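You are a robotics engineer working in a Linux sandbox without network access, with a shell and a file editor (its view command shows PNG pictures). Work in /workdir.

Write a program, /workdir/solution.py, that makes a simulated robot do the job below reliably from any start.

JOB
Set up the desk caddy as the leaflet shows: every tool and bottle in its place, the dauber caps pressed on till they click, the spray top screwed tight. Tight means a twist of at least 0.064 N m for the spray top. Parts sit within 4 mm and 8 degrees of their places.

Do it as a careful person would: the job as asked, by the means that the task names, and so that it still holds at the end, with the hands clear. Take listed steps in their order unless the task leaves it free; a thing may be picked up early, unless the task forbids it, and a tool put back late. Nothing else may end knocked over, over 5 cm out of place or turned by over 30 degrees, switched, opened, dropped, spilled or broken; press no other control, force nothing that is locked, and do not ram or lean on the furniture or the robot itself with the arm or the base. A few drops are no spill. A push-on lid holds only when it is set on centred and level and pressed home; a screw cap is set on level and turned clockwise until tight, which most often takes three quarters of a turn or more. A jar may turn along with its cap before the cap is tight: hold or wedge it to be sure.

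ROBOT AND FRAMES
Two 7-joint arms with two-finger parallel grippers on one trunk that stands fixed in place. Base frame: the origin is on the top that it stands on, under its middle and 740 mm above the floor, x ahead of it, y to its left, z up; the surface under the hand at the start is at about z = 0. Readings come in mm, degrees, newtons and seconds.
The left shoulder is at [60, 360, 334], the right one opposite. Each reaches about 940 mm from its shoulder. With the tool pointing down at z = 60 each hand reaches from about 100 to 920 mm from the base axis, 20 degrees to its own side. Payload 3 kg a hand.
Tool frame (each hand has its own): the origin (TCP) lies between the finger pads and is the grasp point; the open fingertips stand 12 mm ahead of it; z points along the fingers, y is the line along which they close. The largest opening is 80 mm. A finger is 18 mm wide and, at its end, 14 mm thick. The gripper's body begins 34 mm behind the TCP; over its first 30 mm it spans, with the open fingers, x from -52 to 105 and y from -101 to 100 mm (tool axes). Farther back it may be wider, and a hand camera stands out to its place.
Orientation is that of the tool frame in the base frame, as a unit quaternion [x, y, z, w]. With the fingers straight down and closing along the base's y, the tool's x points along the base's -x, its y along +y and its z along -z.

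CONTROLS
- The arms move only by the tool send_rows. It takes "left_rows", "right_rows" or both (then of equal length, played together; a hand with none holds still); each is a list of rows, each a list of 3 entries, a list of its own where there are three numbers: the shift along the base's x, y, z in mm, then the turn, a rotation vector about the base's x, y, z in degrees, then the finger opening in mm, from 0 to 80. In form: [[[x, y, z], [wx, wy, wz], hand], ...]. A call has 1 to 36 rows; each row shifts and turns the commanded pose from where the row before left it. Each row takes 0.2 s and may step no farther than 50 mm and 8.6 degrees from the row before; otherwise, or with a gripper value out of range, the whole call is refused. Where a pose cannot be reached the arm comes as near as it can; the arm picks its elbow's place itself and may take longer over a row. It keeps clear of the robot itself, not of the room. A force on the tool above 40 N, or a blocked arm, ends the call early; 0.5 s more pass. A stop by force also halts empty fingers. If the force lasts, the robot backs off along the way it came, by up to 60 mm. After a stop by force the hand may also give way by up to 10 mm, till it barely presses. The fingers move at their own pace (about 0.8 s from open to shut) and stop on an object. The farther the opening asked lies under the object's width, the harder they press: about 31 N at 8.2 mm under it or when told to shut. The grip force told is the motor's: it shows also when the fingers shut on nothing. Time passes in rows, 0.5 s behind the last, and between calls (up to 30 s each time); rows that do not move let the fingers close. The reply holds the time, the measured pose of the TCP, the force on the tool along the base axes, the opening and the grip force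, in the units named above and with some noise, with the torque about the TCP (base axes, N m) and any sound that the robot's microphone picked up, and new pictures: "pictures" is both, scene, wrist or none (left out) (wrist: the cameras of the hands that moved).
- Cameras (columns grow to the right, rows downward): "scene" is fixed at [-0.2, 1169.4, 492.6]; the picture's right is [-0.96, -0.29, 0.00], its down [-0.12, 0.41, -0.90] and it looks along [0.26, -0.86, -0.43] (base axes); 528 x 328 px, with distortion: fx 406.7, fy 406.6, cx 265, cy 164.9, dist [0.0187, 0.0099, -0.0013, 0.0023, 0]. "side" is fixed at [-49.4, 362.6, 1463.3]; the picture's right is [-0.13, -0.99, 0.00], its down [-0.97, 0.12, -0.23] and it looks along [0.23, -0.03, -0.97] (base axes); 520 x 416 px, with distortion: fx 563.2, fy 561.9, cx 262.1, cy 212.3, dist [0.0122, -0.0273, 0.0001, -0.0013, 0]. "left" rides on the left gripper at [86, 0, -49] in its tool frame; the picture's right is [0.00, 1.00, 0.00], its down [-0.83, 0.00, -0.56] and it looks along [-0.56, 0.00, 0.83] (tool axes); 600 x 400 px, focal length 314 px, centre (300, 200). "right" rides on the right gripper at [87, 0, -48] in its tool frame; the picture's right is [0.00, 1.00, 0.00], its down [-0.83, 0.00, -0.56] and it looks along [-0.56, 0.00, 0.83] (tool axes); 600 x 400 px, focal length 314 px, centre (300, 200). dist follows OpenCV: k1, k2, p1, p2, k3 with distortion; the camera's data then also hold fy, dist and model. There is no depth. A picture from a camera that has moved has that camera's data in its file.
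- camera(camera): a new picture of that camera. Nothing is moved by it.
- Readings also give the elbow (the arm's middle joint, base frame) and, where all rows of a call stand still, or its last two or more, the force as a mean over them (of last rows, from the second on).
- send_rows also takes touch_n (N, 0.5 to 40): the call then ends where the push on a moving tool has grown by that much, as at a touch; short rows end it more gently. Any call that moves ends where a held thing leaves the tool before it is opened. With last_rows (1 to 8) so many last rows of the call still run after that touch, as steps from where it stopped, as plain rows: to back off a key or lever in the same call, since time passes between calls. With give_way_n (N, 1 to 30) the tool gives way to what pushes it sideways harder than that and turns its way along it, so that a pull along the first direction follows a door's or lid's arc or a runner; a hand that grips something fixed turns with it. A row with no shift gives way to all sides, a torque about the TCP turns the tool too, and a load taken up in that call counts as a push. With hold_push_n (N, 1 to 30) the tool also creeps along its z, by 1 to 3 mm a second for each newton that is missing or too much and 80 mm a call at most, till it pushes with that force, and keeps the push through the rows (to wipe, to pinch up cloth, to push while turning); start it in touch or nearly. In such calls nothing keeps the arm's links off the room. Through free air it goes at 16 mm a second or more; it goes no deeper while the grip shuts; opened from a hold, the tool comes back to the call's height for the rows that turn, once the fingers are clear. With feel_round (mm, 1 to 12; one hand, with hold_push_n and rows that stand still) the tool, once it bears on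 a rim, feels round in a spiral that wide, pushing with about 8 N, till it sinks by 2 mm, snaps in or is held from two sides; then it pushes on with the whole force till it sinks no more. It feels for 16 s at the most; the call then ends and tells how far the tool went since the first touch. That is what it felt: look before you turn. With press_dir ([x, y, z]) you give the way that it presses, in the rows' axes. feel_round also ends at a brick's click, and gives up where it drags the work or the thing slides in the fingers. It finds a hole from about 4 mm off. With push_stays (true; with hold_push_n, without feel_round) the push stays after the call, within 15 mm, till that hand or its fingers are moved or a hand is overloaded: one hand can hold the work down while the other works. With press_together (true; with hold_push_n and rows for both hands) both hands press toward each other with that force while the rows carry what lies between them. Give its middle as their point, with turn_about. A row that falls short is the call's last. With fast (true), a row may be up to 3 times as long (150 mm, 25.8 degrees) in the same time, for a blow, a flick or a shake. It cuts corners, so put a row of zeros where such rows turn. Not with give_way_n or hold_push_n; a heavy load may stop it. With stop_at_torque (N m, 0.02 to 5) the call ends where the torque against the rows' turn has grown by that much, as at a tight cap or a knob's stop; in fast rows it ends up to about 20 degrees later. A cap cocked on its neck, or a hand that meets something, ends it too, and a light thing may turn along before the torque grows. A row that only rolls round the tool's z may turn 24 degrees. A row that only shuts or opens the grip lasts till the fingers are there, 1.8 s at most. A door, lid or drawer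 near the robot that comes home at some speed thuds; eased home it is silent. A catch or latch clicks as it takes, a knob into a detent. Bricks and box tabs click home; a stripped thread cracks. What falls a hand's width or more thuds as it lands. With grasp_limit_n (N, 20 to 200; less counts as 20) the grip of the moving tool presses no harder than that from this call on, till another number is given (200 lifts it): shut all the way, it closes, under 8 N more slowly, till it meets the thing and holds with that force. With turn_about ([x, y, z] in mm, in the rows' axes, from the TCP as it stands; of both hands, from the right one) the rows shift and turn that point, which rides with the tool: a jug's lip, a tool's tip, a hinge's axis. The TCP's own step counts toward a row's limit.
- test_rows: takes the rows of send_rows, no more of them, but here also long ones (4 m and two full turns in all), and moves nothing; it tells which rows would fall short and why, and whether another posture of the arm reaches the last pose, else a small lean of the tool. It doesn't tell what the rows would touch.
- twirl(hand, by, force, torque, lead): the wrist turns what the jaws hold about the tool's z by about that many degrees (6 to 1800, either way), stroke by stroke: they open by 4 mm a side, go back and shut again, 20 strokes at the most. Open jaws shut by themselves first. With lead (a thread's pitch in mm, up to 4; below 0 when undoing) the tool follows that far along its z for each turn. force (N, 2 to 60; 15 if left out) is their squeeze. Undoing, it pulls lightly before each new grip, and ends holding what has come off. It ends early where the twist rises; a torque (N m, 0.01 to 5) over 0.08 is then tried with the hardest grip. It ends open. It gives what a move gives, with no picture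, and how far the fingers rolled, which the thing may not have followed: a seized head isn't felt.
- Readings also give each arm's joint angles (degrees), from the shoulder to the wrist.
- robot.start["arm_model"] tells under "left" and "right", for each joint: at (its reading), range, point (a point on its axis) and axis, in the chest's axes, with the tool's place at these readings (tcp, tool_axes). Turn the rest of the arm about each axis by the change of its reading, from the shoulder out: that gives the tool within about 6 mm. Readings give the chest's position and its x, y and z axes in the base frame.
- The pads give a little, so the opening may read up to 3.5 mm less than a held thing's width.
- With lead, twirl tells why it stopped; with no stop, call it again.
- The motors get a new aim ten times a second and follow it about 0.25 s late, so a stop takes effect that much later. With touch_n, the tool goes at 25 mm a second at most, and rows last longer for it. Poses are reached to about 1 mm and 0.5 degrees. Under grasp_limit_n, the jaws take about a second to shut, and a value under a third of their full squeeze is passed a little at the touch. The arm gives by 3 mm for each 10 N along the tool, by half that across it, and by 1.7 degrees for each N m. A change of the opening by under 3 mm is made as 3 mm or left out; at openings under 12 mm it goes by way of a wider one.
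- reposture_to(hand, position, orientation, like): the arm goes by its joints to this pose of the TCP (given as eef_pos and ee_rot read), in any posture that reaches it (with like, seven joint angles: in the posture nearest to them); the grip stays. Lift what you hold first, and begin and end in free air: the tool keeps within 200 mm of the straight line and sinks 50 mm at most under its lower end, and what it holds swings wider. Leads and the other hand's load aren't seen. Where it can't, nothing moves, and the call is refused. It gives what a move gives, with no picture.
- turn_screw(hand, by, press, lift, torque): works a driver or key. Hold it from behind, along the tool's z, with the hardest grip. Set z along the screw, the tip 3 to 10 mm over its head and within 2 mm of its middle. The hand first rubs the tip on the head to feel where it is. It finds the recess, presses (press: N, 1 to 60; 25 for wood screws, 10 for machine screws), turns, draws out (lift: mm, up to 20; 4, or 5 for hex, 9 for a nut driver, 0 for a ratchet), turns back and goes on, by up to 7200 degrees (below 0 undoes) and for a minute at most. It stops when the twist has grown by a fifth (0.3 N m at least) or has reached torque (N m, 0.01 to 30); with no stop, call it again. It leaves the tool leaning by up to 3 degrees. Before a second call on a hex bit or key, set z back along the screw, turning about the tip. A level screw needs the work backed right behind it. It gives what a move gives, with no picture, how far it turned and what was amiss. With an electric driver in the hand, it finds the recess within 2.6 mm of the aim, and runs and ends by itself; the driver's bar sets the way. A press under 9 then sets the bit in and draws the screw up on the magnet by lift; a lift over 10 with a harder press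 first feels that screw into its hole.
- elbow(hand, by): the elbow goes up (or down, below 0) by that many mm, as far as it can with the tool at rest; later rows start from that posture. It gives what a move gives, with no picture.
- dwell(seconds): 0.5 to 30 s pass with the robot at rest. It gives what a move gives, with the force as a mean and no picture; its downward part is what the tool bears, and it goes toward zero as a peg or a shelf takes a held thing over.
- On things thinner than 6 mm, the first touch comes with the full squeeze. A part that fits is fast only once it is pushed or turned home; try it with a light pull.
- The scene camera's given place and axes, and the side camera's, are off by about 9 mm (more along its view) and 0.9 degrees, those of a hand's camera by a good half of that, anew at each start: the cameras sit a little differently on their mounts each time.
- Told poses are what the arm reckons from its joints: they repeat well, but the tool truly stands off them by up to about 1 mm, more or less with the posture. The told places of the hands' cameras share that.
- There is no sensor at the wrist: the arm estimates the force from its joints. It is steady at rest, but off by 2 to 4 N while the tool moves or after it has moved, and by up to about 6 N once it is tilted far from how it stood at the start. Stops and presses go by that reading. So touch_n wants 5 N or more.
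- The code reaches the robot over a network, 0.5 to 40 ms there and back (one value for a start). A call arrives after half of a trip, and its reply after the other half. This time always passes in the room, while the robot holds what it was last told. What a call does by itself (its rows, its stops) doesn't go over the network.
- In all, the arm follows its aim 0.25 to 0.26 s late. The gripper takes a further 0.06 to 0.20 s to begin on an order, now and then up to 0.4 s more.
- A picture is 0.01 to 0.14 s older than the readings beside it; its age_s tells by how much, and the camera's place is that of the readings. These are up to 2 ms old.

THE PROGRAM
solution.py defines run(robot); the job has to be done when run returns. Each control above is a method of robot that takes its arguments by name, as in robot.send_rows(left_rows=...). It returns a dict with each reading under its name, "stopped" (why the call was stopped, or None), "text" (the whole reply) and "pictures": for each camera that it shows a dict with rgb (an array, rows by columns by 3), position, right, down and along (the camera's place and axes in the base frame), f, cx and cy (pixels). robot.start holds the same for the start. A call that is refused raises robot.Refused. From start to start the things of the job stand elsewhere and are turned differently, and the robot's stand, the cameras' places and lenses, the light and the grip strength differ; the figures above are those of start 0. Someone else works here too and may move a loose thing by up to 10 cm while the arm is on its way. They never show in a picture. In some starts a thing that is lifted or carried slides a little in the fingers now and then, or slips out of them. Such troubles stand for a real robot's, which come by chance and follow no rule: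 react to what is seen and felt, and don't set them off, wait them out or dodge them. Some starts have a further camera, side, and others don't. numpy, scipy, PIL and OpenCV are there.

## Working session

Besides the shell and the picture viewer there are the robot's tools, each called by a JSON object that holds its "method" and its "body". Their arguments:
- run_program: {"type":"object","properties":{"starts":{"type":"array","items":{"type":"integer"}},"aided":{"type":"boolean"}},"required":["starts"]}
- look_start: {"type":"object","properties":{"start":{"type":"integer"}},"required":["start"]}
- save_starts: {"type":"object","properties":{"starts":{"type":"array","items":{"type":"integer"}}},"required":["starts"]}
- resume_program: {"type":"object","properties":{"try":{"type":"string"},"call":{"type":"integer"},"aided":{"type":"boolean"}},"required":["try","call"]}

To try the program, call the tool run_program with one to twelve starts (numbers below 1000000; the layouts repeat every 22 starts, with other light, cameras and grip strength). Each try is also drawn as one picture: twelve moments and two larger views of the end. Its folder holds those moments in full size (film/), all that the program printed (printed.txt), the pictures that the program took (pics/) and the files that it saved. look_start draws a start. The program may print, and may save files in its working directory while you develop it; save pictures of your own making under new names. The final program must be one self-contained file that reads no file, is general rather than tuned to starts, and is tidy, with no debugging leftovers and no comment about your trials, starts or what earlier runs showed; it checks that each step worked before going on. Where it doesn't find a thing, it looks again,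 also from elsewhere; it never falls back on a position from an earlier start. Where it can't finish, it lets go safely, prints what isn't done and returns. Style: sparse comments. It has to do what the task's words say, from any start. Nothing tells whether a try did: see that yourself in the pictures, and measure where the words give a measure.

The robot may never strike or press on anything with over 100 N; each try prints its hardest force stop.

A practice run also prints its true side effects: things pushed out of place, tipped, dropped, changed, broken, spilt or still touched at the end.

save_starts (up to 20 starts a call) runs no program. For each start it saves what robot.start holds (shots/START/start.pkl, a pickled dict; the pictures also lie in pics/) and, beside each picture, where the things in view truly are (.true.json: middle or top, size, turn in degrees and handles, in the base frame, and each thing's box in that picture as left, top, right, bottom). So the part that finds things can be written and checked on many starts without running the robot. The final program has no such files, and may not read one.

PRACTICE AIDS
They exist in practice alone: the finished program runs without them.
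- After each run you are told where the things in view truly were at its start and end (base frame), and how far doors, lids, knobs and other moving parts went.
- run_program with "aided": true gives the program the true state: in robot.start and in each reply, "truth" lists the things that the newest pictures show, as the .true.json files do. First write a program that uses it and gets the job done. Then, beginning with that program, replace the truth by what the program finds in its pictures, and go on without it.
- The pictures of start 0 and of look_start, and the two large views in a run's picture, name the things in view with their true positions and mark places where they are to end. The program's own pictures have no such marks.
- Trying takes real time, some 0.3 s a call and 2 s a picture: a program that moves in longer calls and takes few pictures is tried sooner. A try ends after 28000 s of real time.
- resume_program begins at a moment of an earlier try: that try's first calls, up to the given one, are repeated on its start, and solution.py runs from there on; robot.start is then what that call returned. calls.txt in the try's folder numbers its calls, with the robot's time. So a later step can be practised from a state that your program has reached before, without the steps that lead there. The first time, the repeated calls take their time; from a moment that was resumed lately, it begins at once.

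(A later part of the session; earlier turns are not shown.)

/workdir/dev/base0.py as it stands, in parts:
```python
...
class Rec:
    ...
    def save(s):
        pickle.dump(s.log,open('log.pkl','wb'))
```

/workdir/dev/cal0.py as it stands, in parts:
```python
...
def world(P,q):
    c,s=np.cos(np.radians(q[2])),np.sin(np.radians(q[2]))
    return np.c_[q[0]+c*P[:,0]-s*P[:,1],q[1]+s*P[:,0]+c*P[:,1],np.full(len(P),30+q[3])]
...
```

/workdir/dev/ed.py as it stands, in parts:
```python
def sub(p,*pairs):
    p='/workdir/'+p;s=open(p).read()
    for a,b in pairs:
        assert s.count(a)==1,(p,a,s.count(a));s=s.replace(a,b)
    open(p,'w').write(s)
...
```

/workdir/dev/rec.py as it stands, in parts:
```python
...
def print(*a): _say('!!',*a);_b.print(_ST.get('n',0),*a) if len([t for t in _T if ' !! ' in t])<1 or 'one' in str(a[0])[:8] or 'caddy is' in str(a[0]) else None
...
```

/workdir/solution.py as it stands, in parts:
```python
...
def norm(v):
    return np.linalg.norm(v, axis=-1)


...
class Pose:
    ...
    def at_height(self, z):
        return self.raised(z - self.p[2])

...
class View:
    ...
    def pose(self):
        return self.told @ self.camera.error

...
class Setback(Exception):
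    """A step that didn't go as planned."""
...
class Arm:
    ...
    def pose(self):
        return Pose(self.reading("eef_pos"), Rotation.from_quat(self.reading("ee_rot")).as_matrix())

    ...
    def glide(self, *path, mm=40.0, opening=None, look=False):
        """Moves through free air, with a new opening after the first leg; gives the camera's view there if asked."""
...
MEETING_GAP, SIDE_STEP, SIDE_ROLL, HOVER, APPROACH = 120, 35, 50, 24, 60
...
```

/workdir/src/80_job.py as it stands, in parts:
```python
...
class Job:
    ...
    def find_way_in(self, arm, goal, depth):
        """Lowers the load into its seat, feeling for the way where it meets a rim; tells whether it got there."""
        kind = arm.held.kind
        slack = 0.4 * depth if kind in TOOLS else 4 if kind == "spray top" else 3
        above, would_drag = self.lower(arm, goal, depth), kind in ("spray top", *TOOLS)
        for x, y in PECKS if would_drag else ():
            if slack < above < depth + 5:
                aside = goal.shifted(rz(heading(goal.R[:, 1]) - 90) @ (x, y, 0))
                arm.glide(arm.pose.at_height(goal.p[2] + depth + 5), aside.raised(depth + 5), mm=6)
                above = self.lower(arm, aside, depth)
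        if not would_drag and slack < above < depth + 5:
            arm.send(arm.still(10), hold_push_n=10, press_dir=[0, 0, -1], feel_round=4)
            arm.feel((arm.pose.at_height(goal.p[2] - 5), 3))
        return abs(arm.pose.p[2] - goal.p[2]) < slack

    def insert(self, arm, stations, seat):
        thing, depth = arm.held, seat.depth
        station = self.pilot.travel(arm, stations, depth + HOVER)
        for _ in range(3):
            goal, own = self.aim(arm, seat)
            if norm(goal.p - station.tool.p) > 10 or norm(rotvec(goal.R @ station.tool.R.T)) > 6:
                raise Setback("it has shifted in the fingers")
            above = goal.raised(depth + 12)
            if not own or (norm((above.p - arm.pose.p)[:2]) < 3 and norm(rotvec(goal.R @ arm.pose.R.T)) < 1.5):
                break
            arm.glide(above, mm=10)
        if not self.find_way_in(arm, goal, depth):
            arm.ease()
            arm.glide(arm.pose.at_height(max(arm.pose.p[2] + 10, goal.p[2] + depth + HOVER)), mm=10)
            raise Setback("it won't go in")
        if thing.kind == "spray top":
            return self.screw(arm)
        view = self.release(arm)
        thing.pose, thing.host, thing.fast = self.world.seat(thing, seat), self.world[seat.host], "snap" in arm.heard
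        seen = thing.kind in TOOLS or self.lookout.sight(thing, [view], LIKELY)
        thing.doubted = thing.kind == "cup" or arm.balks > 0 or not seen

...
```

```bash
cd /workdir; cat dev/ed.py dev/build.py; cat dev/hooks.py
```

```text
def sub(p,*pairs):
    p='/workdir/'+p;s=open(p).read()
    for a,b in pairs:
        assert s.count(a)==1,(p,a,s.count(a));s=s.replace(a,b)
    open(p,'w').write(s)
def between(p,a,b,new):
    p='/workdir/'+p;s=open(p).read();i=s.index(a);k=s.index(b,i) if b else len(s);open(p,'w').write(s[:i]+new+s[k:])
"""build.py final | dev [extra files...]"""
import sys,glob
mode=sys.argv[1];extra=sys.argv[2:]
parts=[open(p).read() for p in sorted(glob.glob('/workdir/src/*.py'))+extra]
if mode!='final': parts.append(open('/workdir/dev/rec.py').read().replace('HOOKS',open('/workdir/dev/hooks.py').read()))
open('/workdir/solution.py','w').write('\n\n'.join(p.strip('\n')+'\n' for p in parts))
_wrap(Job,'take',lambda s,t,p:f'{t.name} {p.arm.name} {_gd(p.grip.pose)} c{p.cost:.1f} at {_pd(t.pose)}')
_wrap(Job,'insert',lambda s,a,st,seat:f'{a.held.name} {a.name} {_gd(a.hold.inv())} c{st[0].cost:.1f}')
_wrap(Job,'hand_over',lambda s,a,g,st:f'{a.held.name} {a.name} {_gd(a.hold.inv())} -> {_gd(g.pose)}')
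_wrap(Job,'put_down',lambda s,a,st,p:f'{a.held.name} {a.name} {_pd(p)}')
_wrap(Job,'shove',lambda s,t,a,st,sh:f'{t.name} {a.name} {sh.round()}')
_wrap(Job,'put_back',lambda s,a:a.held.name)
_wrap(Job,'press',lambda s,c:c.name)
_wrap(Job,'set_aside',lambda s,c:c.name)
_wrap(Job,'screw',lambda s,a:'',lambda s,r,a:(s.world['spray top'].fast,np.round([np.mean(s.world['spray top'].twists[k:k+8]) for k in range(0,len(s.world['spray top'].twists),8)],2)))
_wrap(Job,'aim',None,lambda s,r,a,seat:f'{(r[0].p-a.pose.p).round(1)} {rotvec(r[0].R@a.pose.R.T).round(1)} {r[1]}')
_wrap(Lookout,'seek',lambda s,t,*a,**k:t.name,lambda s,r,t,*a,**k:_pd(t.pose))
_wrap(Lookout,'inspect',lambda s:'')
_wrap(Lookout,'calibrate',None,lambda s,r,*a:str([np.r_[x.camera.error.p,rotvec(x.camera.error.R)].round(1).tolist() for x in s.arms])+_pd(s.world['caddy'].pose))
_wrap(World,'find',None,lambda s,r,t,*a,**k:f'{t.name} {_pd(r[0])} {r[1]:.2f}')
_sight=Lookout.sight
def _sight2(s,t,v,*a):
    p0=t.pose;pose,sure=s.world.settle(t,t.pose,v,s.world.relief(t,clutter=False))
    _say('  sight',t.name,(pose(t.shape.centre)-p0(t.shape.centre)).round(1),'%.1f'%twist(pose.R@p0.R.T),'%.2f'%sure);return _sight(s,t,v,*a)
Lookout.sight=_sight2
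_ch=Lookout.check_hold
def _ch2(s,a,v,*x,**k):
    h0,t0=a.taken[0],a.taken;r=_ch(s,a,v,*x,**k);t=a.held;rel=s.world.relief(t,clutter=False)
    _say('  hold',(a.taken[1].R.T@(a.hold.p-h0.p)).round(1),rotvec(a.hold.R@h0.R.T).round(1),'like %.2f'%s.world.likeness(t,t.pose,v,rel)[0],'own' if v[0].camera is a.camera else 'wit%d'%len(v),'w',a.width,'SLID'*(a.taken is not t0),'suspect %s'%(a.taken[1].R.T@(a.slid.p-h0.p)).round(1) if a.slid else '');return r
Lookout.check_hold=_ch2
_wrap(Arm,'feel',None,lambda s,r,*l,**k:f'{r} left {(s.pose.p-l[-1][0].p).round(1)} F{s.reading("contact_force").round()}')
_wrap(Arm,'bear',None,lambda s,r,*l,**k:f'{s.pose.p.round(1)} F{s.reading("contact_force").round()} Tz{s.reading("wrist_torque")[2]}')
_wrap(Pilot,'travel',None,lambda s,r,a,*l,**k:f'{a.name} {a.pose.p.round()} c{r.cost:.1f} q{a.posture.round().astype(int).tolist()}')
_wrap(Lookout,'audit',None,lambda s,r,v:[t.name for t in s.world.things.values() if t.doubted])
_wrap(Planner,'sidelong',None,lambda s,r,a,t,side:f'{a.name} side {side} roll {norm(rotvec(r.R@t.R.T)):.0f} step {norm(r.p-t.p):.0f} at {r.p.round()}')
```

```bash
cd /workdir; cat src/50_arm.py
```

```text
# ---------------------------------------------------------------- arms

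# Boxes in the tool's frame; a finger's y counts outward from its pad.
FINGER = np.array([((-9, 0, -4), (9, 14.5, 12)), ((-10, 0, -12), (10, 18, -4)), ((-10, 0, -20), (10, 22, -12)),
                   ((-11, 2, -34), (11, 27, -20))], float)
PALM = np.array([((-21, -102, -50), (21, 102, -34)), ((-26, -102, -75), (26, 102, -50)),
                 ((-32, -102, -105), (32, 102, -75)), ((-52, -18, -86), (-20, 18, -42)),
                 ((82, -16, -54), (99, 16, -46)), ((72, -16, -64), (106, 16, -54)), ((72, -16, -88), (111, 16, -64)),
                 ((20, -8, -100), (75, 8, -60))], float)
FINGER_OUTLINE = np.array([(side * x, y, z) for side in (-1, 1) for x, y, z in (
    (9, 0, 12), (9, 14, 12), (9, 0, -6), (11, 20, -6), (12, 4, -30), (15, 60, -34))], float)
ROUND = unit(np.array([way for way in product((-1.0, 0, 1), repeat=3) if any(way)]))
EYE = Pose((86, 0, -49), ry(-34.2))

Station = namedtuple("Station", "cost tool posture strain")
Grip = namedtuple("Grip", "pose width opening cost play", defaults=[4.5])


class Setback(Exception):
    """A step that didn't go as planned."""


class Impasse(Setback):
    """A step that won't go better if it is tried again."""


class NoWay(Setback):
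    """A move that the arm can't make."""


class Bump(Setback):
    """The hand or its load met something at this place."""

    def __init__(self, arm):
        super().__init__(f"the {arm.name} hand met something")
        self.place = arm.pose.p


class Dropped(Setback):
    def __init__(self, arm):
        super().__init__(f"it slipped out of the {arm.name} hand")
        self.arm = arm


def finger_boxes(opening):
    one = FINGER + (0, opening / 2, 0)
    return np.vstack([one, np.sort(one * (1, -1, 1), axis=1)])


def within(boxes, points, margin):
    points = points[..., None, :]
    return ((points > boxes[:, 0] - margin) & (points < boxes[:, 1] + margin)).all(-1).any(-1)


def box_cloud(boxes, step):
    clouds = []
    for low, high in boxes:
        axes = [np.linspace(a, b, int(np.ceil((b - a) / step)) + 1) for a, b in zip(low, high)]
        grid = np.stack(np.meshgrid(*axes), -1).reshape(-1, 3)
        clouds.append(grid[((grid == low) | (grid == high)).any(1)])
    cloud = np.vstack(clouds)
    return cloud[~within(boxes, cloud, -0.5)].astype(np.float32)


@cache
def finger_cloud(opening):
    return box_cloud(finger_boxes(opening), 9)


PALM_CLOUD = box_cloud(PALM, 14)


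def grip_at(shape, pose, width, cost):
    """A grip whose opening also lets the fingers rise past a round thing's head."""
    body = shape.parts[0]
    head = 0 if shape.order else 2 * body.half[body.z > pose.p[2]].max(initial=0)
    return Grip(pose, width, min(80, 2 * round(max(width + 10, head + 5, 16) / 2)), cost)


def backed(tool, by):
    return tool.shifted(-by * tool.R[:, 2])


class Arm:
    def __init__(self, name, robot, readings):
        self.name, self.robot, self.readings = name, robot, readings
        self.chain = Chain(robot.start["arm_model"][name], np.array(robot.start["chest position"]))
        self.camera, self.opening = Camera(), 80.0
        self.held = self.hold = self.meant = self.taken = self.slid = None
        self.heard, self.trail, self.refused, self.balks = "", [], [], 0
        self.side = np.sign(self.chain.shoulder[1])
        self.berth, self.far_berth = (self.station_towards(bearing * self.side) for bearing in (70, 150))

    def station_towards(self, bearing):
        tool = Pose(self.chain.shoulder * (1, 1, 0) + rz(bearing) @ (420, 0, 380), tool_axes(bearing))
        return Station(0.0, tool, self.chain.postures(tool.p[None], tool.R[None])[0][0, 0], 0.0)

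    def reading(self, name):
        return np.array(self.readings[f"{self.name}_{name}"], float)

    @property
    def pose(self):
        return Pose(self.reading("eef_pos"), Rotation.from_quat(self.reading("ee_rot")).as_matrix())

    @property
    def posture(self):
        return self.reading("joint angles")

    @property
    def width(self):
        return float(self.reading("width"))

    def at(self, station):
        return norm(self.pose.p - station.tool.p) < 30

    @property
    def parked(self):
        return self.at(self.berth) or self.at(self.far_berth)

    def load(self):
        """Points over what it holds, and over where that may have slid to, in the tool's frame."""
        holds = (self.hold, self.slid or self.hold) if self.held else ()
        return np.vstack([np.zeros((0, 3)), *(hold(self.held.shape.points[::25]) for hold in holds)])

    def cloud(self, *widths):
        """Points over the hand and its load, with the fingers at each of these widths."""
        return np.vstack([PALM_CLOUD, *map(finger_cloud, set(map(round, widths))), self.load()]).astype(np.float32)

    def screens(self):
        """The corners of each box that the hand is made of."""
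        boxes = np.vstack([PALM, finger_boxes(self.width)])
        return [self.pose(list(product(*box.T))) for box in boxes]

    def link_screens(self):
        """Points round each ball of the arm's links."""
        balls = self.chain.balls(self.posture[None])[0]
        return [ball + 0.85 * radius * ROUND for ball, radius in zip(balls, LINK_BALLS[:, 4])]

    def sees(self, point):
        x, y, z = (self.pose @ EYE).inv()(point)
        return abs(x) < 0.55 * z and abs(y) < 0.85 * z

    def ask(self, control, **arguments):
        try:
            return getattr(self.robot, control)(**arguments)
        except self.robot.Refused as refusal:
            raise NoWay(f"the {self.name} arm refuses: {refusal}") from None

    def call(self, control, **arguments):
        reply = self.ask(control, **arguments)
        self.readings.update(reply)
        self.heard += str(reply.get("heard", ""))
        if self.held:
            self.held.pose = self.pose @ self.hold
        return reply

    def rows(self, start, pose, mm, degrees=8.0):
        n = steps_between(start, pose, mm, degrees)
        return [[((pose.p - start.p) / n).tolist(), (rotvec(pose.R @ start.R.T) / n).tolist(), self.opening]] * n

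    def still(self, count):
        return [[[0, 0, 0], [0, 0, 0], self.opening]] * count

    def send(self, rows, pictures=None, **options):
        for first in range(0, len(rows), 36):
            wanted = {"pictures": pictures} if pictures and first + 36 >= len(rows) else {}
            reply = self.call("send_rows", **{f"{self.name}_rows": rows[first:first + 36]}, **wanted, **options)
            if reply["stopped"]:
                break
        self.mind_load(reply)
        return reply

    def mind_load(self, reply):
        if self.held and "left the tool" in (reply["stopped"] or ""):
            raise Dropped(self)

    def can_glide(self, *path):
        rows = [row for a, b in zip([self.pose, *path], path) for row in self.rows(a, b, 900, 90)]
        return "fall short" not in self.ask("test_rows", **{f"{self.name}_rows": rows})["text"]

    def ceiling(self, limit):
        """The height to which the robot lets the hand rise straight up."""
        heights = np.arange(self.pose.p[2] + 25, limit, 25)[::-1]
        return next((z + 1 for z in heights if self.can_glide(self.pose.at_height(z))), 0)

    def glide(self, *path, mm=40.0, opening=None, look=False):
        """Moves through free air, with a new opening after the first leg; gives the camera's view there if asked."""
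        rows = []
        for a, b in zip([self.pose, *path], path):
            rows += self.rows(a, b, mm)
            self.trail.append((a, None))
            self.opening = self.opening if opening is None else opening
        reply = self.send(rows + self.still(2 * look), "wrist" if look else None)
        if reply["stopped"]:
            raise Bump(self)
        if path and norm(self.pose.p - path[-1].p) > 8:
            raise NoWay(f"the {self.name} hand falls short")
        return self.view(reply) if look else None

    def retrace(self):
        """Goes back along its trail."""
        for by_rows, stops in groupby(self.trail[::-1], lambda stop: stop[1] is None):
            if by_rows:
                self.glide(*(tool for tool, _ in stops))
            elif not all(self.swing(*stop, piecemeal=True) for stop in stops):
                raise NoWay(f"the {self.name} hand can't go back")

    def look(self):
        return self.glide(look=True)

    def view(self, reply):
        fingers = [self.pose((FINGER_OUTLINE + (0, self.width / 2, 0)) * (1, side, 1)) for side in (-1, 1)]
        view = View(reply["pictures"][self.name], self.camera, fingers)
        view.tool = self.pose
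        return view

    def feel(self, *legs, force=8.0):
        """Goes to each (pose, mm a row) till it touches something; tells whether it did."""
        starts = [self.pose, *(pose for pose, _ in legs)]
        rows = [row for start, (pose, mm) in zip(starts, legs) for row in self.rows(start, pose, mm, 2)]
        return bool(self.send(rows + self.still(1), touch_n=force)["stopped"])

    @property
    def push(self):
        return self.reading("contact_force")[2]

    def bear(self, force, turn=0.0, **options):
        """Turns about the vertical, and sinks or rises by what brings its push nearer to this force."""
        sink = np.clip(0.08 * (force - self.push), -2, 1.5)
        if self.send([[[0, 0, -sink / 2], [0, 0, turn / 2], self.opening]] * 2, **options)["stopped"]:
            raise Bump(self)

    def set_fingers(self, opening):
        self.opening = float(np.clip(opening, 0, 80))
        self.send(self.still(1))

    def grasp(self, thing, hold, goal, grip):
        """Shuts the fingers on a thing that would have this pose in the tool's frame, were the tool at its goal."""
        self.meant, hold = grip._replace(pose=hold.inv()), hold.shifted(self.pose.inv()(goal.p) * (1, 0, 1))
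        self.set_fingers(0)
        if abs(self.width + 0.5 - grip.width) > grip.play:
            raise Setback(f"the {self.name} hand shut to {self.width:.0f} mm, not {grip.width:.0f}")
        up = self.pose.R[2]
        level = Pose(R=ry(np.degrees(np.arctan2(up[0], up[2]))))
        self.held, self.hold, self.taken = thing, hold, (hold, level)
        self.heard, self.slid, self.balks, thing.host = "", None, 0, None

    def grip(self):
        return grip_at(self.held.shape, self.hold.inv(), self.width + 0.5, 0.0)

    def ease(self):
        """Takes the push off the tool."""
        for _ in range(3):
            if self.push > 5:
                self.send([[[0, 0, 0.22 * (self.push - 2)], [0, 0, 0], self.opening]] * 2)

    def let_go(self, opening):
        self.held = None
        self.set_fingers(opening)

    def reposture(self, tool, posture):
        """The reply, or None if the robot finds no way."""
        with suppress(NoWay):
            return self.call("reposture_to", hand=self.name, position=tool.p.tolist(), like=posture.tolist(),
                             orientation=Rotation.from_matrix(tool.R).as_quat().tolist())

    def swing(self, tool, posture, piecemeal=False):
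        """Goes by the joints, or in pieces if the robot won't do it in one; tells whether it got there."""
        start = self.pose, self.posture
        reply = self.reposture(tool, posture)
        if not reply:
            return piecemeal and self.swing_in_pieces(tool, posture)
        self.trail.append(start)
        self.mind_load(reply)
        if reply["stopped"]:
            bump = Bump(self)
            self.reposture(*start)
            raise bump
        return True

    def swing_in_pieces(self, tool, posture):
        q = np.linspace(self.posture, posture, 2 + int(apart(self.posture, posture) // 150))[1:]
        for stop, way in zip([*map(Pose, *self.chain.tool(q))][:-1] + [tool], q):
            if not self.swing(stop, way):
                if not self.can_glide(stop):
                    self.refused.append(way)
                    return False
                self.glide(stop)
        return True
```

```bash
cd /workdir; cat src/75_lookout.py
```

```text
# ---------------------------------------------------------------- looking

SURVEY = [(440, y) for y in (665, 475, 285, 95)] + [(200, y) for y in (95, 285, 475, 665)]


def around(point, by):
    return np.maximum(point[:2] - by, DESK[0]), np.minimum(point[:2] + by, DESK[1])


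class Lookout:
    def __init__(self, pilot):
        self.pilot, self.planner = pilot, pilot.planner
        self.world, self.arms = self.planner.world, self.planner.arms
        self.hunches = []

    def backdrop(self, arm):
        """The robot's own parts, where this arm's camera might take them for something else."""
        screens = arm.link_screens()[:17] + self.planner.other(arm).link_screens()
        return screens + [part.corners.reshape(-1, 3) for part in SHAPES["mast"].parts]

    def survey(self, scatter=0):
        """Pictures of the whole desk from above, by one arm after the other."""
        views = []
        for arm in self.arms:
            for x, y in SURVEY + DICE.uniform(-scatter, scatter, (len(SURVEY), 2)):
                for yaw in (0, -35, 35, -70):
                    R = tool_axes(yaw * arm.side, 34 if x < 320 else 28 - scatter / 5)
                    tool = Pose((x, y * arm.side, 420) - R @ EYE.p, R)
                    q, ok = (v[0] for v in arm.chain.postures(tool.p[None], R[None]))
                    ok &= arm.chain.slack(q) > 4
                    if ok.any() and arm.swing(tool, q[ok.argmax()]):
                        views.append(arm.look().without(*self.backdrop(arm), edge=1))
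                        break
            arm.swing(arm.berth.tool, arm.berth.posture)
        return views

    def look_at(self, point, distances, taken=(), arms=None, alone=True):
        """A new view of a point, by the free hand that has it easiest."""
        options = []
        alone = alone and not any(arm.held for arm in self.arms)
        for arm in arms or self.planner.free_arms():
            stations = self.planner.viewpoints(arm, point, distances, taken, alone)
            if stations:
                options.append((stations[0].cost + 2 * arm.parked, arm, stations))
        if not options:
            raise NoWay("there is nowhere to look from")
        _, arm, stations = min(options, key=lambda option: option[0])
        self.pilot.travel(arm, stations, opening=80, alone=alone)
        return arm.look()

    def place_cameras(self, views):
        for arm in self.arms:
            if own := [view for view in views if view.camera is arm.camera]:
                place_by_fingers(own[:8])

    def calibrate(self, views, *slacks):
        caddy, cameras = self.world["caddy"], [arm.camera for arm in self.arms]
        for slack in slacks:
            caddy.pose, _ = fit(caddy.shape, caddy.pose, views, (10, 10, 0, 0, 0, 5), slack=slack, cameras=cameras)
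            self.place_cameras(views)

    def take_stock(self, scatter):
        """Finds the caddy, learns on it how the cameras sit, and finds all the rest."""
        world, caddy = self.world, self.world["caddy"]
        for arm in self.arms:
            out = (arm.pose.p - arm.chain.shoulder) * (1, 1, 0)
            with suppress(NoWay):
                arm.glide(arm.pose.shifted(min(0, 450 - norm(out)) * unit(out)).at_height(380))
        for arm in self.arms:
            arm.swing(arm.berth.tool, arm.berth.posture)
        for more in (0, 50):
            views = self.survey(min(scatter + more, 60))
            if self.find_caddy(views) and self.find_leaflet(views):
                break
        if caddy.pose is None:
            raise Setback("the caddy is nowhere to be seen")
        world.map_clutter(views)
        for arm in self.arms[::-1]:
            close = []
            for _ in range(2):
                with suppress(NoWay):
                    close.append(self.look_at(caddy.pose(UP * 30), (240, 460), close, [arm]))
            views += close
            self.calibrate(views, 3, 1.5)
        self.find_all(views)

    def find_caddy(self, views):
        world, caddy = self.world, self.world["caddy"]
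        self.place_cameras(views)
        caddy.pose, sure = world.find(caddy, views)
        if sure > LIKELY:
            self.calibrate(views, 10, 6)
            either_way = [world.settle(caddy, caddy.pose @ flat_pose(0, 0, 0, yaw), views, BARE, 14)[0] for yaw in (0, 180)]
            caddy.pose, sure = max((world.settle(caddy, pose, views, BARE) for pose in either_way), key=lambda found: found[1])
            self.calibrate(views, 6, 3, 2)
        caddy.pose = caddy.pose if sure > 0.25 else None
        return sure > 0.25

    def find_leaflet(self, views):
        leaflet, y = self.world["leaflet"], self.world["caddy"].pose.p[1]
        pose, sure = self.world.find(leaflet, views, ((400, y - 300), (800, y + 300)))
        if sure > SURE:
            fits = [fit(leaflet.shape, pose @ Pose((aside, 0, 0)), views, (8, 8, 0.3, 0.1, 0.1, 2), slack=10)
                    for aside in range(-80, 81, 8)]
            leaflet.pose = max(fits, key=lambda fitted: fitted[1])[0]
            self.world.wall = leaflet.pose(leaflet.shape.corners)[:, 0].max()
        return sure > SURE

    def find_all(self, views):
        world = self.world
        for name in (*STANDS, "cup", *WELLS, *CAPS, "spray top"):
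            thing = world[name]
            if thing.pose is None:
                pose, sure = world.find(thing, views, shape=LOADED.get(name))
                thing.pose = pose if sure > SURE else None
                for rider, place in STANDS.get(name, {}).items() if thing.pose else ():
                    pose, sure = world.settle(world[rider], thing.pose @ place, views, world.relief(clutter=False), 2)
                    if sure > LIKELY:
                        world[rider].pose, world[rider].host = pose, thing
        world.map_clutter(views)
        for thing in world.things.values():
            if thing.pose is not None:
                world.explain_clutter(thing)

    def sight(self, thing, views, enough=CERTAIN):
        """Tells whether the views show the thing about where it should be, and notes exactly where."""
        relief = self.world.relief(thing, clutter=False)
        pose, sure = self.world.settle(thing, thing.pose, views, relief)
        if not sure:
            # With no clear edge in sight, the colours have to tell.
            like, seen = self.world.likeness(thing, thing.pose, views, relief)
            pose, sure = thing.pose, 0.6 * like * (seen > 0.1)
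        if sure > enough:
            self.world.move(thing, pose)
            thing.doubted = False
            if thing.kind == "cup" and thing.seated and abs(twist(pose.R @ self.world.seat(thing).R.T)) > 6:
                thing.host = None
        return sure > enough

    def audit(self, view):
        """Notes what the view should show and doesn't."""
        world = self.world
        for thing in world.things.values():
            loose = thing.host is None and thing.pose is not None and all(arm.held is not thing for arm in self.arms)
            if loose and thing.name != "leaflet" and norm(thing.centre - view.pose.p) < 450:
                like, seen = world.likeness(thing, thing.pose, [view], world.relief(thing, clutter=False))
                thing.doubted |= bool(seen > 0.2 and like < LIKELY)

    def spot(self, thing, views, area):
        """Looks for a thing in the views: where it was, on its stand, or standing or lying anywhere in the area."""
        world, long = self.world, thing.kind in TOOLS
        if thing.pose is not None and not (long and thing.doubted and thing.host is None):
            if self.sight(thing, views, 2 * LIKELY if thing.seated else CERTAIN):
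                return True
            stand = thing.host if thing.host and thing.host.name in STANDS else None
            enough = CERTAIN if thing.doubted else LIKELY if thing.kind == "mop brush" else 2 * LIKELY
            if stand and self.spot(stand, views, area) and self.sight(thing, views, enough):
                return True
        best, sure, self.hunches = None, SURE, []
        for socket in world.sockets(thing) if thing.pose is None else ():
            pose, surer = world.settle(thing, socket, views, world.relief(clutter=False), 5)
            if surer > max(sure, CERTAIN):
                best, sure = pose, 1.1 * surer
        for floor, tilt in product((0, 30, 20, 14, FLOOR) if thing.name in SEATS else (0,), thing.shape.rests):
            shape = LOADED.get(thing.name) if thing.pose is None else None
            pose, surer = world.find(thing, views, area, [thing.shape.resting(tilt, floor)], shape)
            if long and surer > 0.2 and len(views) > 1:
                aslant, surest = world.propped(thing, pose, views)
                pose, surer = (aslant, surest) if surest > surer + 0.06 else (pose, surer)
            if tilt == ON_HEAD and surer > 0.2:
                pose, surer = world.rocked(thing, pose, views, floor)
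            if surer > sure:
                best, sure = pose, 1.1 * surer
            elif surer > 0.2 and floor == 0:
                self.hunches.append(pose(thing.shape.centre))
        if thing.name in SEATS and thing.kind not in ("cup", "divider") and len(views) > 1 and sure < 0.55:
            pose, surer = world.leaning(thing, views, area)
            if surer > max(sure, 0.5):
                best, sure = pose, surer
            elif surer > 0.3:
                self.hunches.append(pose(thing.shape.centre))
        enough = LIKELY if best is None else sure - 0.12
        if thing.kind == "dome brush" and len(views) < 2:
            enough = min(enough, 0.34)
        if thing.pose is not None and self.sight(thing, views, enough):
            return True
        # One view doesn't tell how a long thing lies.
        if best is None or (long and len(views) < 2):
            return False
        world.place(thing, best)
        if thing.kind in ("cap", "spray top") and best.p[2] > 60:
            thing.host = world[SEATS[thing.name].host]
        return True

    def search_near(self, thing, near):
        """Looks for a thing round a place from several sides; tells whether it is there."""
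        views = []
        for reach in (150, 200, 300):
            with suppress(NoWay):
                views.append(self.look_at(near * (1, 1, 0), (120 + reach, 300 + reach), views))
            if len(views) > 1 and self.spot(thing, views, around(near, reach + thing.shape.reach)):
                for other in self.world.things.values():
                    if other.doubted:
                        self.sight(other, views)
                return True
        return False

    def seek(self, thing, widely=False):
        """Looks for a thing where it was last or should be, then all over the desk, then closely at what is like it."""
        world = self.world
        for name, load in STANDS.items():
            if thing.name in load and thing.pose is None and thing.last_place is None:
                if world[name].pose is None:
                    self.seek(world[name])
                thing.pose, thing.host = world[name].pose @ load[thing.name], world[name]
        near, thing.sought = thing.last_place if thing.pose is None else thing.centre, True
        if near is not None and not widely and self.search_near(thing, near):
            return
        for arm in self.arms:
            self.pilot.park(arm)
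        found = self.spot(thing, self.survey(50), DESK)
        if not found and not any(self.search_near(thing, at) for at in self.hunches + [near] * widely):
            world.lose(thing, near)
            raise Impasse(f"the {thing.name} is nowhere to be seen")

    def check_hold(self, arm, views, over_seat=False):
        """Measures how the thing sits in the fingers. The hand's own camera mostly just suspects that it has slid."""
        thing, (hold, level), own = arm.held, arm.taken, views[0].camera is arm.camera
        frame, relief = arm.pose @ level, self.world.relief(thing, *self.world.riders(thing), clutter=False)
        long = thing.kind in TOOLS
        if own and long and not over_seat:
            return

        def fitted(pose, sigma):
            pose, support = fit(thing.shape, pose, views, sigma, frame, relief.hides, 2.0 if own else 3.0)
            return pose, support * self.world.likeness(thing, pose, views, relief)[0]

        def slide(pose):
            pose, _ = polish(thing.shape, pose, views, (10, 0.5, 10, 0.5, 8, 0.5), frame, rounds=7, count=200)
            return fitted(pose, (3, 0.2 if own else 1.5, 3, 0.3, 3, 0.3))

        sigma = (2, 1.5, 2, 0.7, 1.5, 0.7) if not own else (0.4, 0.2, 0.6, 0.3 + 0.4 * long, 0.4 + long, 0.3)
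        pose, sure = fitted(arm.pose @ hold, sigma)
        slid, surer = slide(pose)
        if long and max(sure, surer) < CERTAIN:
            p, R = shake(pose, frame, np.outer(np.arange(-100, 101, 2.5), (0, 0, 0, 0, 1, 0)))
            best = match(thing.shape, p, R, views).argmax()
            swung, surest = slide(Pose(p[best], R[best]))
            slid, surer = (swung, surest) if surest > surer + 0.1 else (slid, surer)
        far = norm(slid(thing.shape.corners) - pose(thing.shape.corners)).max() > 4
        arm.slid = arm.pose.inv() @ slid if far and surer > sure + (0.12 if own else 0.04) else None
        if arm.slid and (not own or long or arm.balks > 1):
            pose, sure, arm.taken, arm.slid = slid, surer, (arm.slid, level), None
        if sure < 0.1 and arm.width < 2:
            raise Dropped(arm)
        if thing.kind == "ruler" and thing.last_place is not None:
            turn = pose.inv() @ by_ticks(pose, views, relief, in_hand=True)
            pose, arm.taken = pose @ turn, (arm.taken[0] @ turn, level)
        arm.hold, thing.pose = arm.pose.inv() @ pose, pose

    def caddy_in(self, views, held):
        """The caddy's pose as these views have it, with their cameras' errors."""
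        caddy = self.world["caddy"]
        hidden = self.world.relief(held, caddy, clutter=False).hides
        views = [view.without(held.pose(held.shape.points[::5])) for view in views]
        return fit(caddy.shape, caddy.pose, views, (2, 2, 1, 0.3, 0.3, 1), hidden=hidden, slack=2.0)[0]

    def witness(self, arm):
        """Views by the other hand of what this one holds over its seat, brought in line with each other."""
        views, other = [], self.planner.other(arm)
        other.trail.clear()
        for _ in range(3):
            with suppress(NoWay):
                if len(views) < 2:
                    view = self.look_at(arm.held.pose.p, (220, 520), views, [other], alone=False)
                    views.append(view.without(*arm.screens(), edge=3))
        with suppress(NoWay):
            other.retrace()
        for view in views[1:]:
            view.told = self.caddy_in(views[:1], arm.held) @ self.caddy_in([view], arm.held).inv() @ view.told
        return views

    def sight_seat(self, thing, seat, views):
        """Where the held thing would sit in this seat, as the views show it, or None if they don't."""
        world, caddy = self.world, self.world["caddy"]
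        host, views = world[seat.host], [view.without(thing.pose(thing.shape.points[::5])) for view in views]
        if host.name in STANDS:
            return host.pose @ seat.place if self.sight(host, views, LIKELY) else None
        if not self.sight(caddy, views, LIKELY):
            return None
        pose = self.caddy_in(views, thing)
        if host is not caddy:
            relief, sigma = world.relief(thing, host, clutter=False), (1, 1, 0.1, 0.05, 0.05, 3 * host.shape.order)
            pose = fit(host.shape, pose @ caddy.pose.inv() @ host.pose, views, sigma, hidden=relief.hides, slack=2)[0]
            like, seen = world.likeness(host, pose, views, relief)
            if seen > 0.05 and like < LIKELY:
                return None
        pose = pose @ seat.place
        return flat_pose(*pose.p, twist(pose.R))

    def inspect(self):
        """Looks the caddy over, and doubts what doesn't show in its seat."""
        world, views = self.world, []
        for _ in range(3):
            with suppress(NoWay):
                views.append(self.look_at(world["caddy"].pose(UP * 40), (280, 420), views))
        for thing in world.things.values():
            if thing.seated:
                like, seen = world.likeness(thing, thing.pose, views, world.relief(thing, clutter=False))
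                thing.doubted = bool(seen > 0.1 and like < 2 * LIKELY)
```

```bash
cd /workdir; cat > /tmp/e.py <<'E'
import sys; sys.path.insert(0,'/workdir/dev')
from ed import sub
sub('src/80_job.py',
('''            arm.glide(arm.pose.at_height(max(arm.pose.p[2] + 10, goal.p[2] + depth + HOVER)), mm=10)
            raise Setback("it won't go in")''',
'''            arm.glide(arm.pose.at_height(max(arm.pose.p[2] + 10, goal.p[2] + depth + HOVER)), mm=10)
            self.world["caddy"].doubted = arm.balks > 0
            raise Setback("it won't go in")'''),
('''        return abs(arm.pose.p[2] - goal.p[2]) < slack
''','''        return abs(arm.pose.p[2] - goal.p[2]) < slack or (kind == "cap" and "snap" in arm.heard)
'''))
E
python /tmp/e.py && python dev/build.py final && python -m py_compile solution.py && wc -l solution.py
```

```text
2898 solution.py
```

{"method": "run_program", "body": {"starts": [706]}}

```text
start 706: the program ran to its end; ended at 1533 s after 920 calls; force stops 0; side effects: none; picture: runs/065_start706/film.png
truly, at the start (base frame, mm): desk caddy middle [308.0, 130.0, 15.0], turned -90.0 degrees; spotted cup middle [477.0, 229.0, 39.0], turned -61.0 degrees; dome brush middle [98.0, -17.0, 28.0], turned -123.0 degrees; caddy divider middle [458.0, 20.0, 44.0], turned -82.0 degrees; pocket ruler middle [293.0, 466.0, 16.0], turned 155.0 degrees; paper creaser middle [376.0, 438.0, 17.0], turned 155.0 degrees; black dauber middle [217.0, -103.0, 39.0], turned -46.0 degrees; teal dauber middle [452.0, -178.0, 39.0], turned -15.0 degrees; pink dauber middle [158.0, -239.0, 39.0], turned 130.0 degrees; spritz bottle middle [52.0, -155.0, 40.0], turned 114.0 degrees; mini mister middle [449.0, -84.0, 41.0], turned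 50.0 degrees; stamp scrubber middle [595.0, -186.0, 31.0], turned 40.0 degrees; mop brush middle [249.0, 479.0, 20.0], turned 155.0 degrees; glue pen middle [339.0, 460.0, 20.0], turned 155.0 degrees; detail brush middle [414.0, 412.0, 19.0], turned 155.0 degrees; dauber cap middle [393.0, -126.0, 10.0], turned -35.0 degrees
truly, at the end (base frame, mm): desk caddy middle [309.0, 132.0, 15.0], turned -90.0 degrees; spotted cup middle [345.0, 236.0, 45.0], turned -89.0 degrees; dome brush middle [266.0, 239.0, 34.0], turned -77.0 degrees; caddy divider middle [309.0, 152.0, 46.0], turned 0.0 degrees; pocket ruler middle [249.0, 184.0, 81.0], turned -90.0 degrees; paper creaser middle [284.0, 184.0, 71.0], turned -90.0 degrees; black dauber middle [352.0, 116.0, 45.0], turned -136.0 degrees; teal dauber middle [350.0, 65.0, 45.0], turned -8.0 degrees; pink dauber middle [351.0, 17.0, 45.0], turned -8.0 degrees; spritz bottle middle [268.0, 116.0, 46.0], turned 15.0 degrees; mini mister middle [268.0, 67.0, 47.0], turned 124.0 degrees; stamp scrubber middle [269.0, 16.0, 37.0], turned 40.0 degrees; mop brush middle [359.0, 215.0, 94.0], turned -55.0 degrees; glue pen middle [333.0, 215.0, 73.0], turned 60.0 degrees; detail brush middle [346.0, 239.0, 85.0], turned 134.0 degrees; dauber cap middle [351.0, 17.0, 80.0], turned -85.0 degrees
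third cap: it won't go in
The caddy is set up.
```

```bash
cd /workdir; mkdir -p dev/good065; cp src/*.py dev/good065/; ls -la --time-style=full-iso runs/065_start706 | head; ls -la --time-style=full-iso solution.py; ps aux --sort=-%cpu | head -5
```

```text
total 1860
drwxr-xr-x   4 agent agent    4096 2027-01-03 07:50:09.917933203 +0000 .
drwxr-xr-x 285 agent agent   12288 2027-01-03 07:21:38.385870648 +0000 ..
-rw-r--r--   1 agent agent   20903 1970-01-01 00:00:00.000000000 +0000 calls.txt
drwxr-xr-x   2 agent agent    4096 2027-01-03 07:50:09.509933188 +0000 film
-rw-r--r--   1 agent agent 1684966 1970-01-01 00:00:00.000000000 +0000 film.png
drwxr-xr-x   2 agent agent   12288 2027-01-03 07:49:24.833736984 +0000 pics
-rw-r--r--   1 agent agent      47 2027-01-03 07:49:29.321247277 +0000 printed.txt
-rw-r--r--   1 agent agent  151772 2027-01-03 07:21:38.391320292 +0000 solution.py
-rw-r--r-- 1 agent agent 151772 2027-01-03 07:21:24.877501747 +0000 solution.py
USER       PID %CPU %MEM    VSZ   RSS TTY      STAT START   TIME COMMAND
root         1  0.4  0.3  67368 15092 ?        S<Ll Jan01  11:02 /process_api --firecracker-init --addr 0.0.0.0:2024 --max-ws-buffer-size 32768 --block-local-connections --log-vsock-port 5002 --control-vsock-port 5001 --listen-vsock-port 2024 --tcp-readiness-only --auth-required
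root     17720  0.3  0.0      0     0 ?        I    02:46   1:11 [kdamond.0]
root        43  0.0  0.0      0     0 ?        SN   Jan01   0:24 [khugepaged]
```

View /workdir/runs/065_start706/film.png

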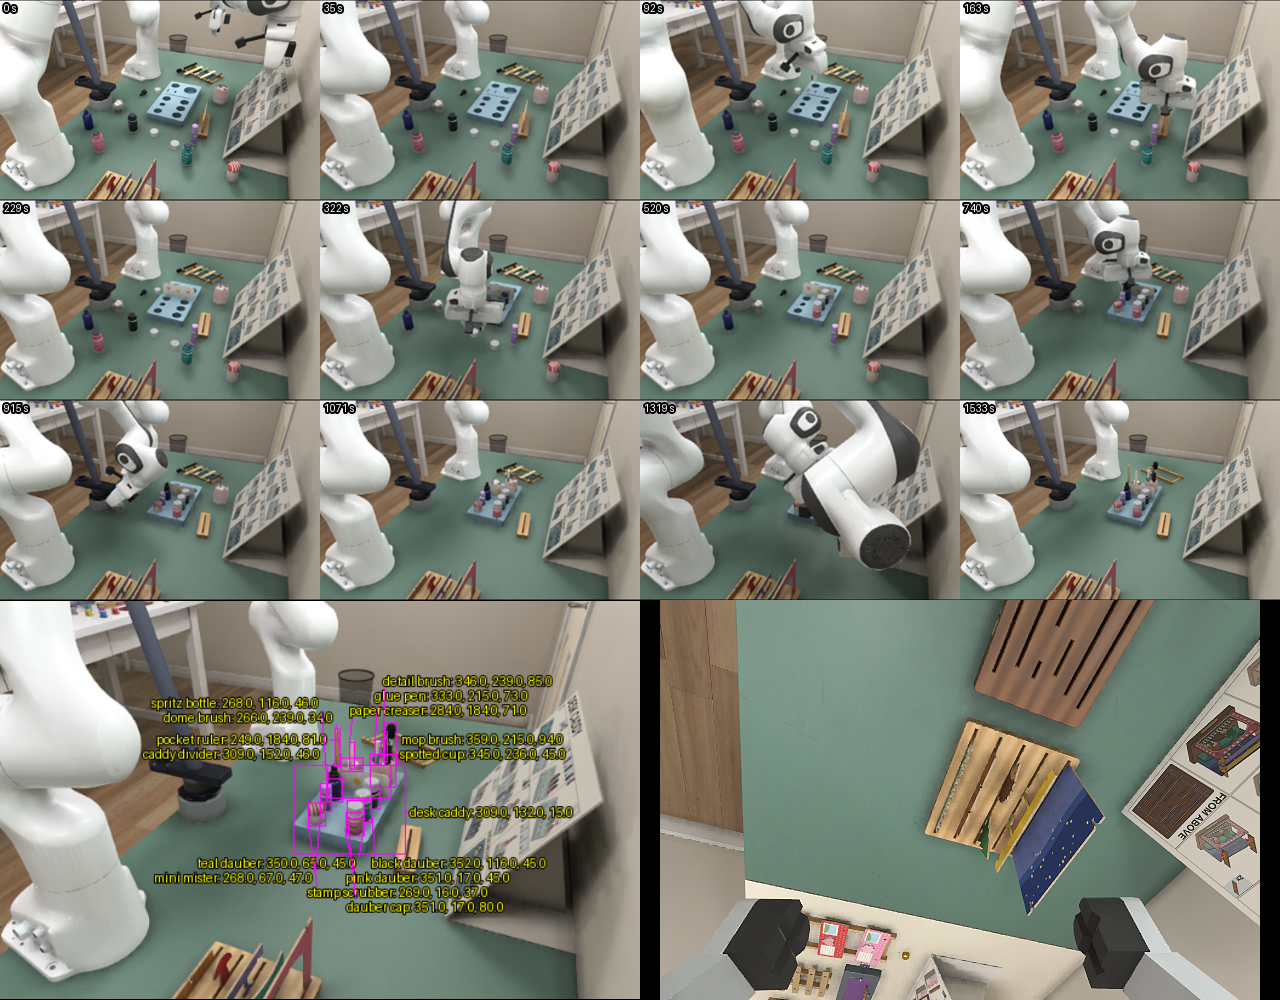

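```bash
cd /workdir; cmp solution.py runs/065_start706/solution.py && echo "same file as was run"; ls runs/065_start706/film; grep -c -i snap runs/065_start706/calls.txt; sed -n 1,4p runs/065_start706/calls.txt
echo "--- file access / leftovers:"; grep -nE "open\(|pickle|truth|imwrite|\.save\(|np\.load|TODO|debug|start [0-9]" solution.py; grep -nE "^(import|from) " solution.py; grep -n "print(" solution.py
python - <<'E'
import numpy as np, glob
from PIL import Image
c=np.array([309,132.]);u=np.array([0,-1.]);v=np.array([1.,0])
seats={'black':((16,42),(352,116)),'teal':((66,42),(350,65)),'pink':((116,42),(351,17)),'spritz':((16,-40),(268,116)),'mister':((66,-40),(268,67)),'scrubber':((116,-40),(269,16)),'dome':((-108,-43),(266,239)),'ruler':((-52,-60),(249,184)),'creaser':((-52,-24),(284,184)),'divider':((-20,0),(309,152)),'cap':((116,42),(351,17))}
print({k:round(float(np.linalg.norm(c+a[0]*u+a[1]*v-b)),1) for k,(a,b) in seats.items()})
p=sorted(glob.glob('runs/065_start706/pics/*.png'))[-3:];print(p)
ims=[Image.open(x).convert('RGB') for x in p]
m=Image.new('RGB',(sum(i.width for i in ims),max(i.height for i in ims)));x=0
for i in ims:m.paste(i,(x,0));x+=i.width
m.save('view/end706.png')
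E
```

```text
same file as was run
00_0s.png
01_35s.png
02_92s.png
03_163s.png
04_229s.png
05_322s.png
06_520s.png
07_740s.png
08_915s.png
09_1071s.png
10_1319s.png
11_1533s.png
0
1 1.4 s send_rows
2 3.4 s send_rows
3 5.7 s reposture_to
4 9.4 s reposture_to
--- file access / leftovers:
6:import copy
7:from collections import namedtuple
8:from contextlib import suppress
9:from functools import cache
10:from itertools import combinations, groupby, islice, pairwise, product
12:import cv2
13:import numpy as np
14:from scipy import ndimage
15:from scipy.spatial.transform import Rotation
2807:                print(f"{thing.name}: {setback}")
2867:                print(f"Looking round: {setback}")
2895:        print(f"Stopped: {setback}")
2898:    print("Not done: " + ", ".join(left) if left else "The caddy is set up.")
{'black': 1.0, 'teal': 1.4, 'pink': 1.0, 'spritz': 1.0, 'mister': 1.4, 'scrubber': 0.0, 'dome': 1.0, 'ruler': 0.0, 'creaser': 1.0, 'divider': 0.0, 'cap': 1.0}
['runs/065_start706/pics/967_right.png', 'runs/065_start706/pics/970_right.png', 'runs/065_start706/pics/973_right.png']
```

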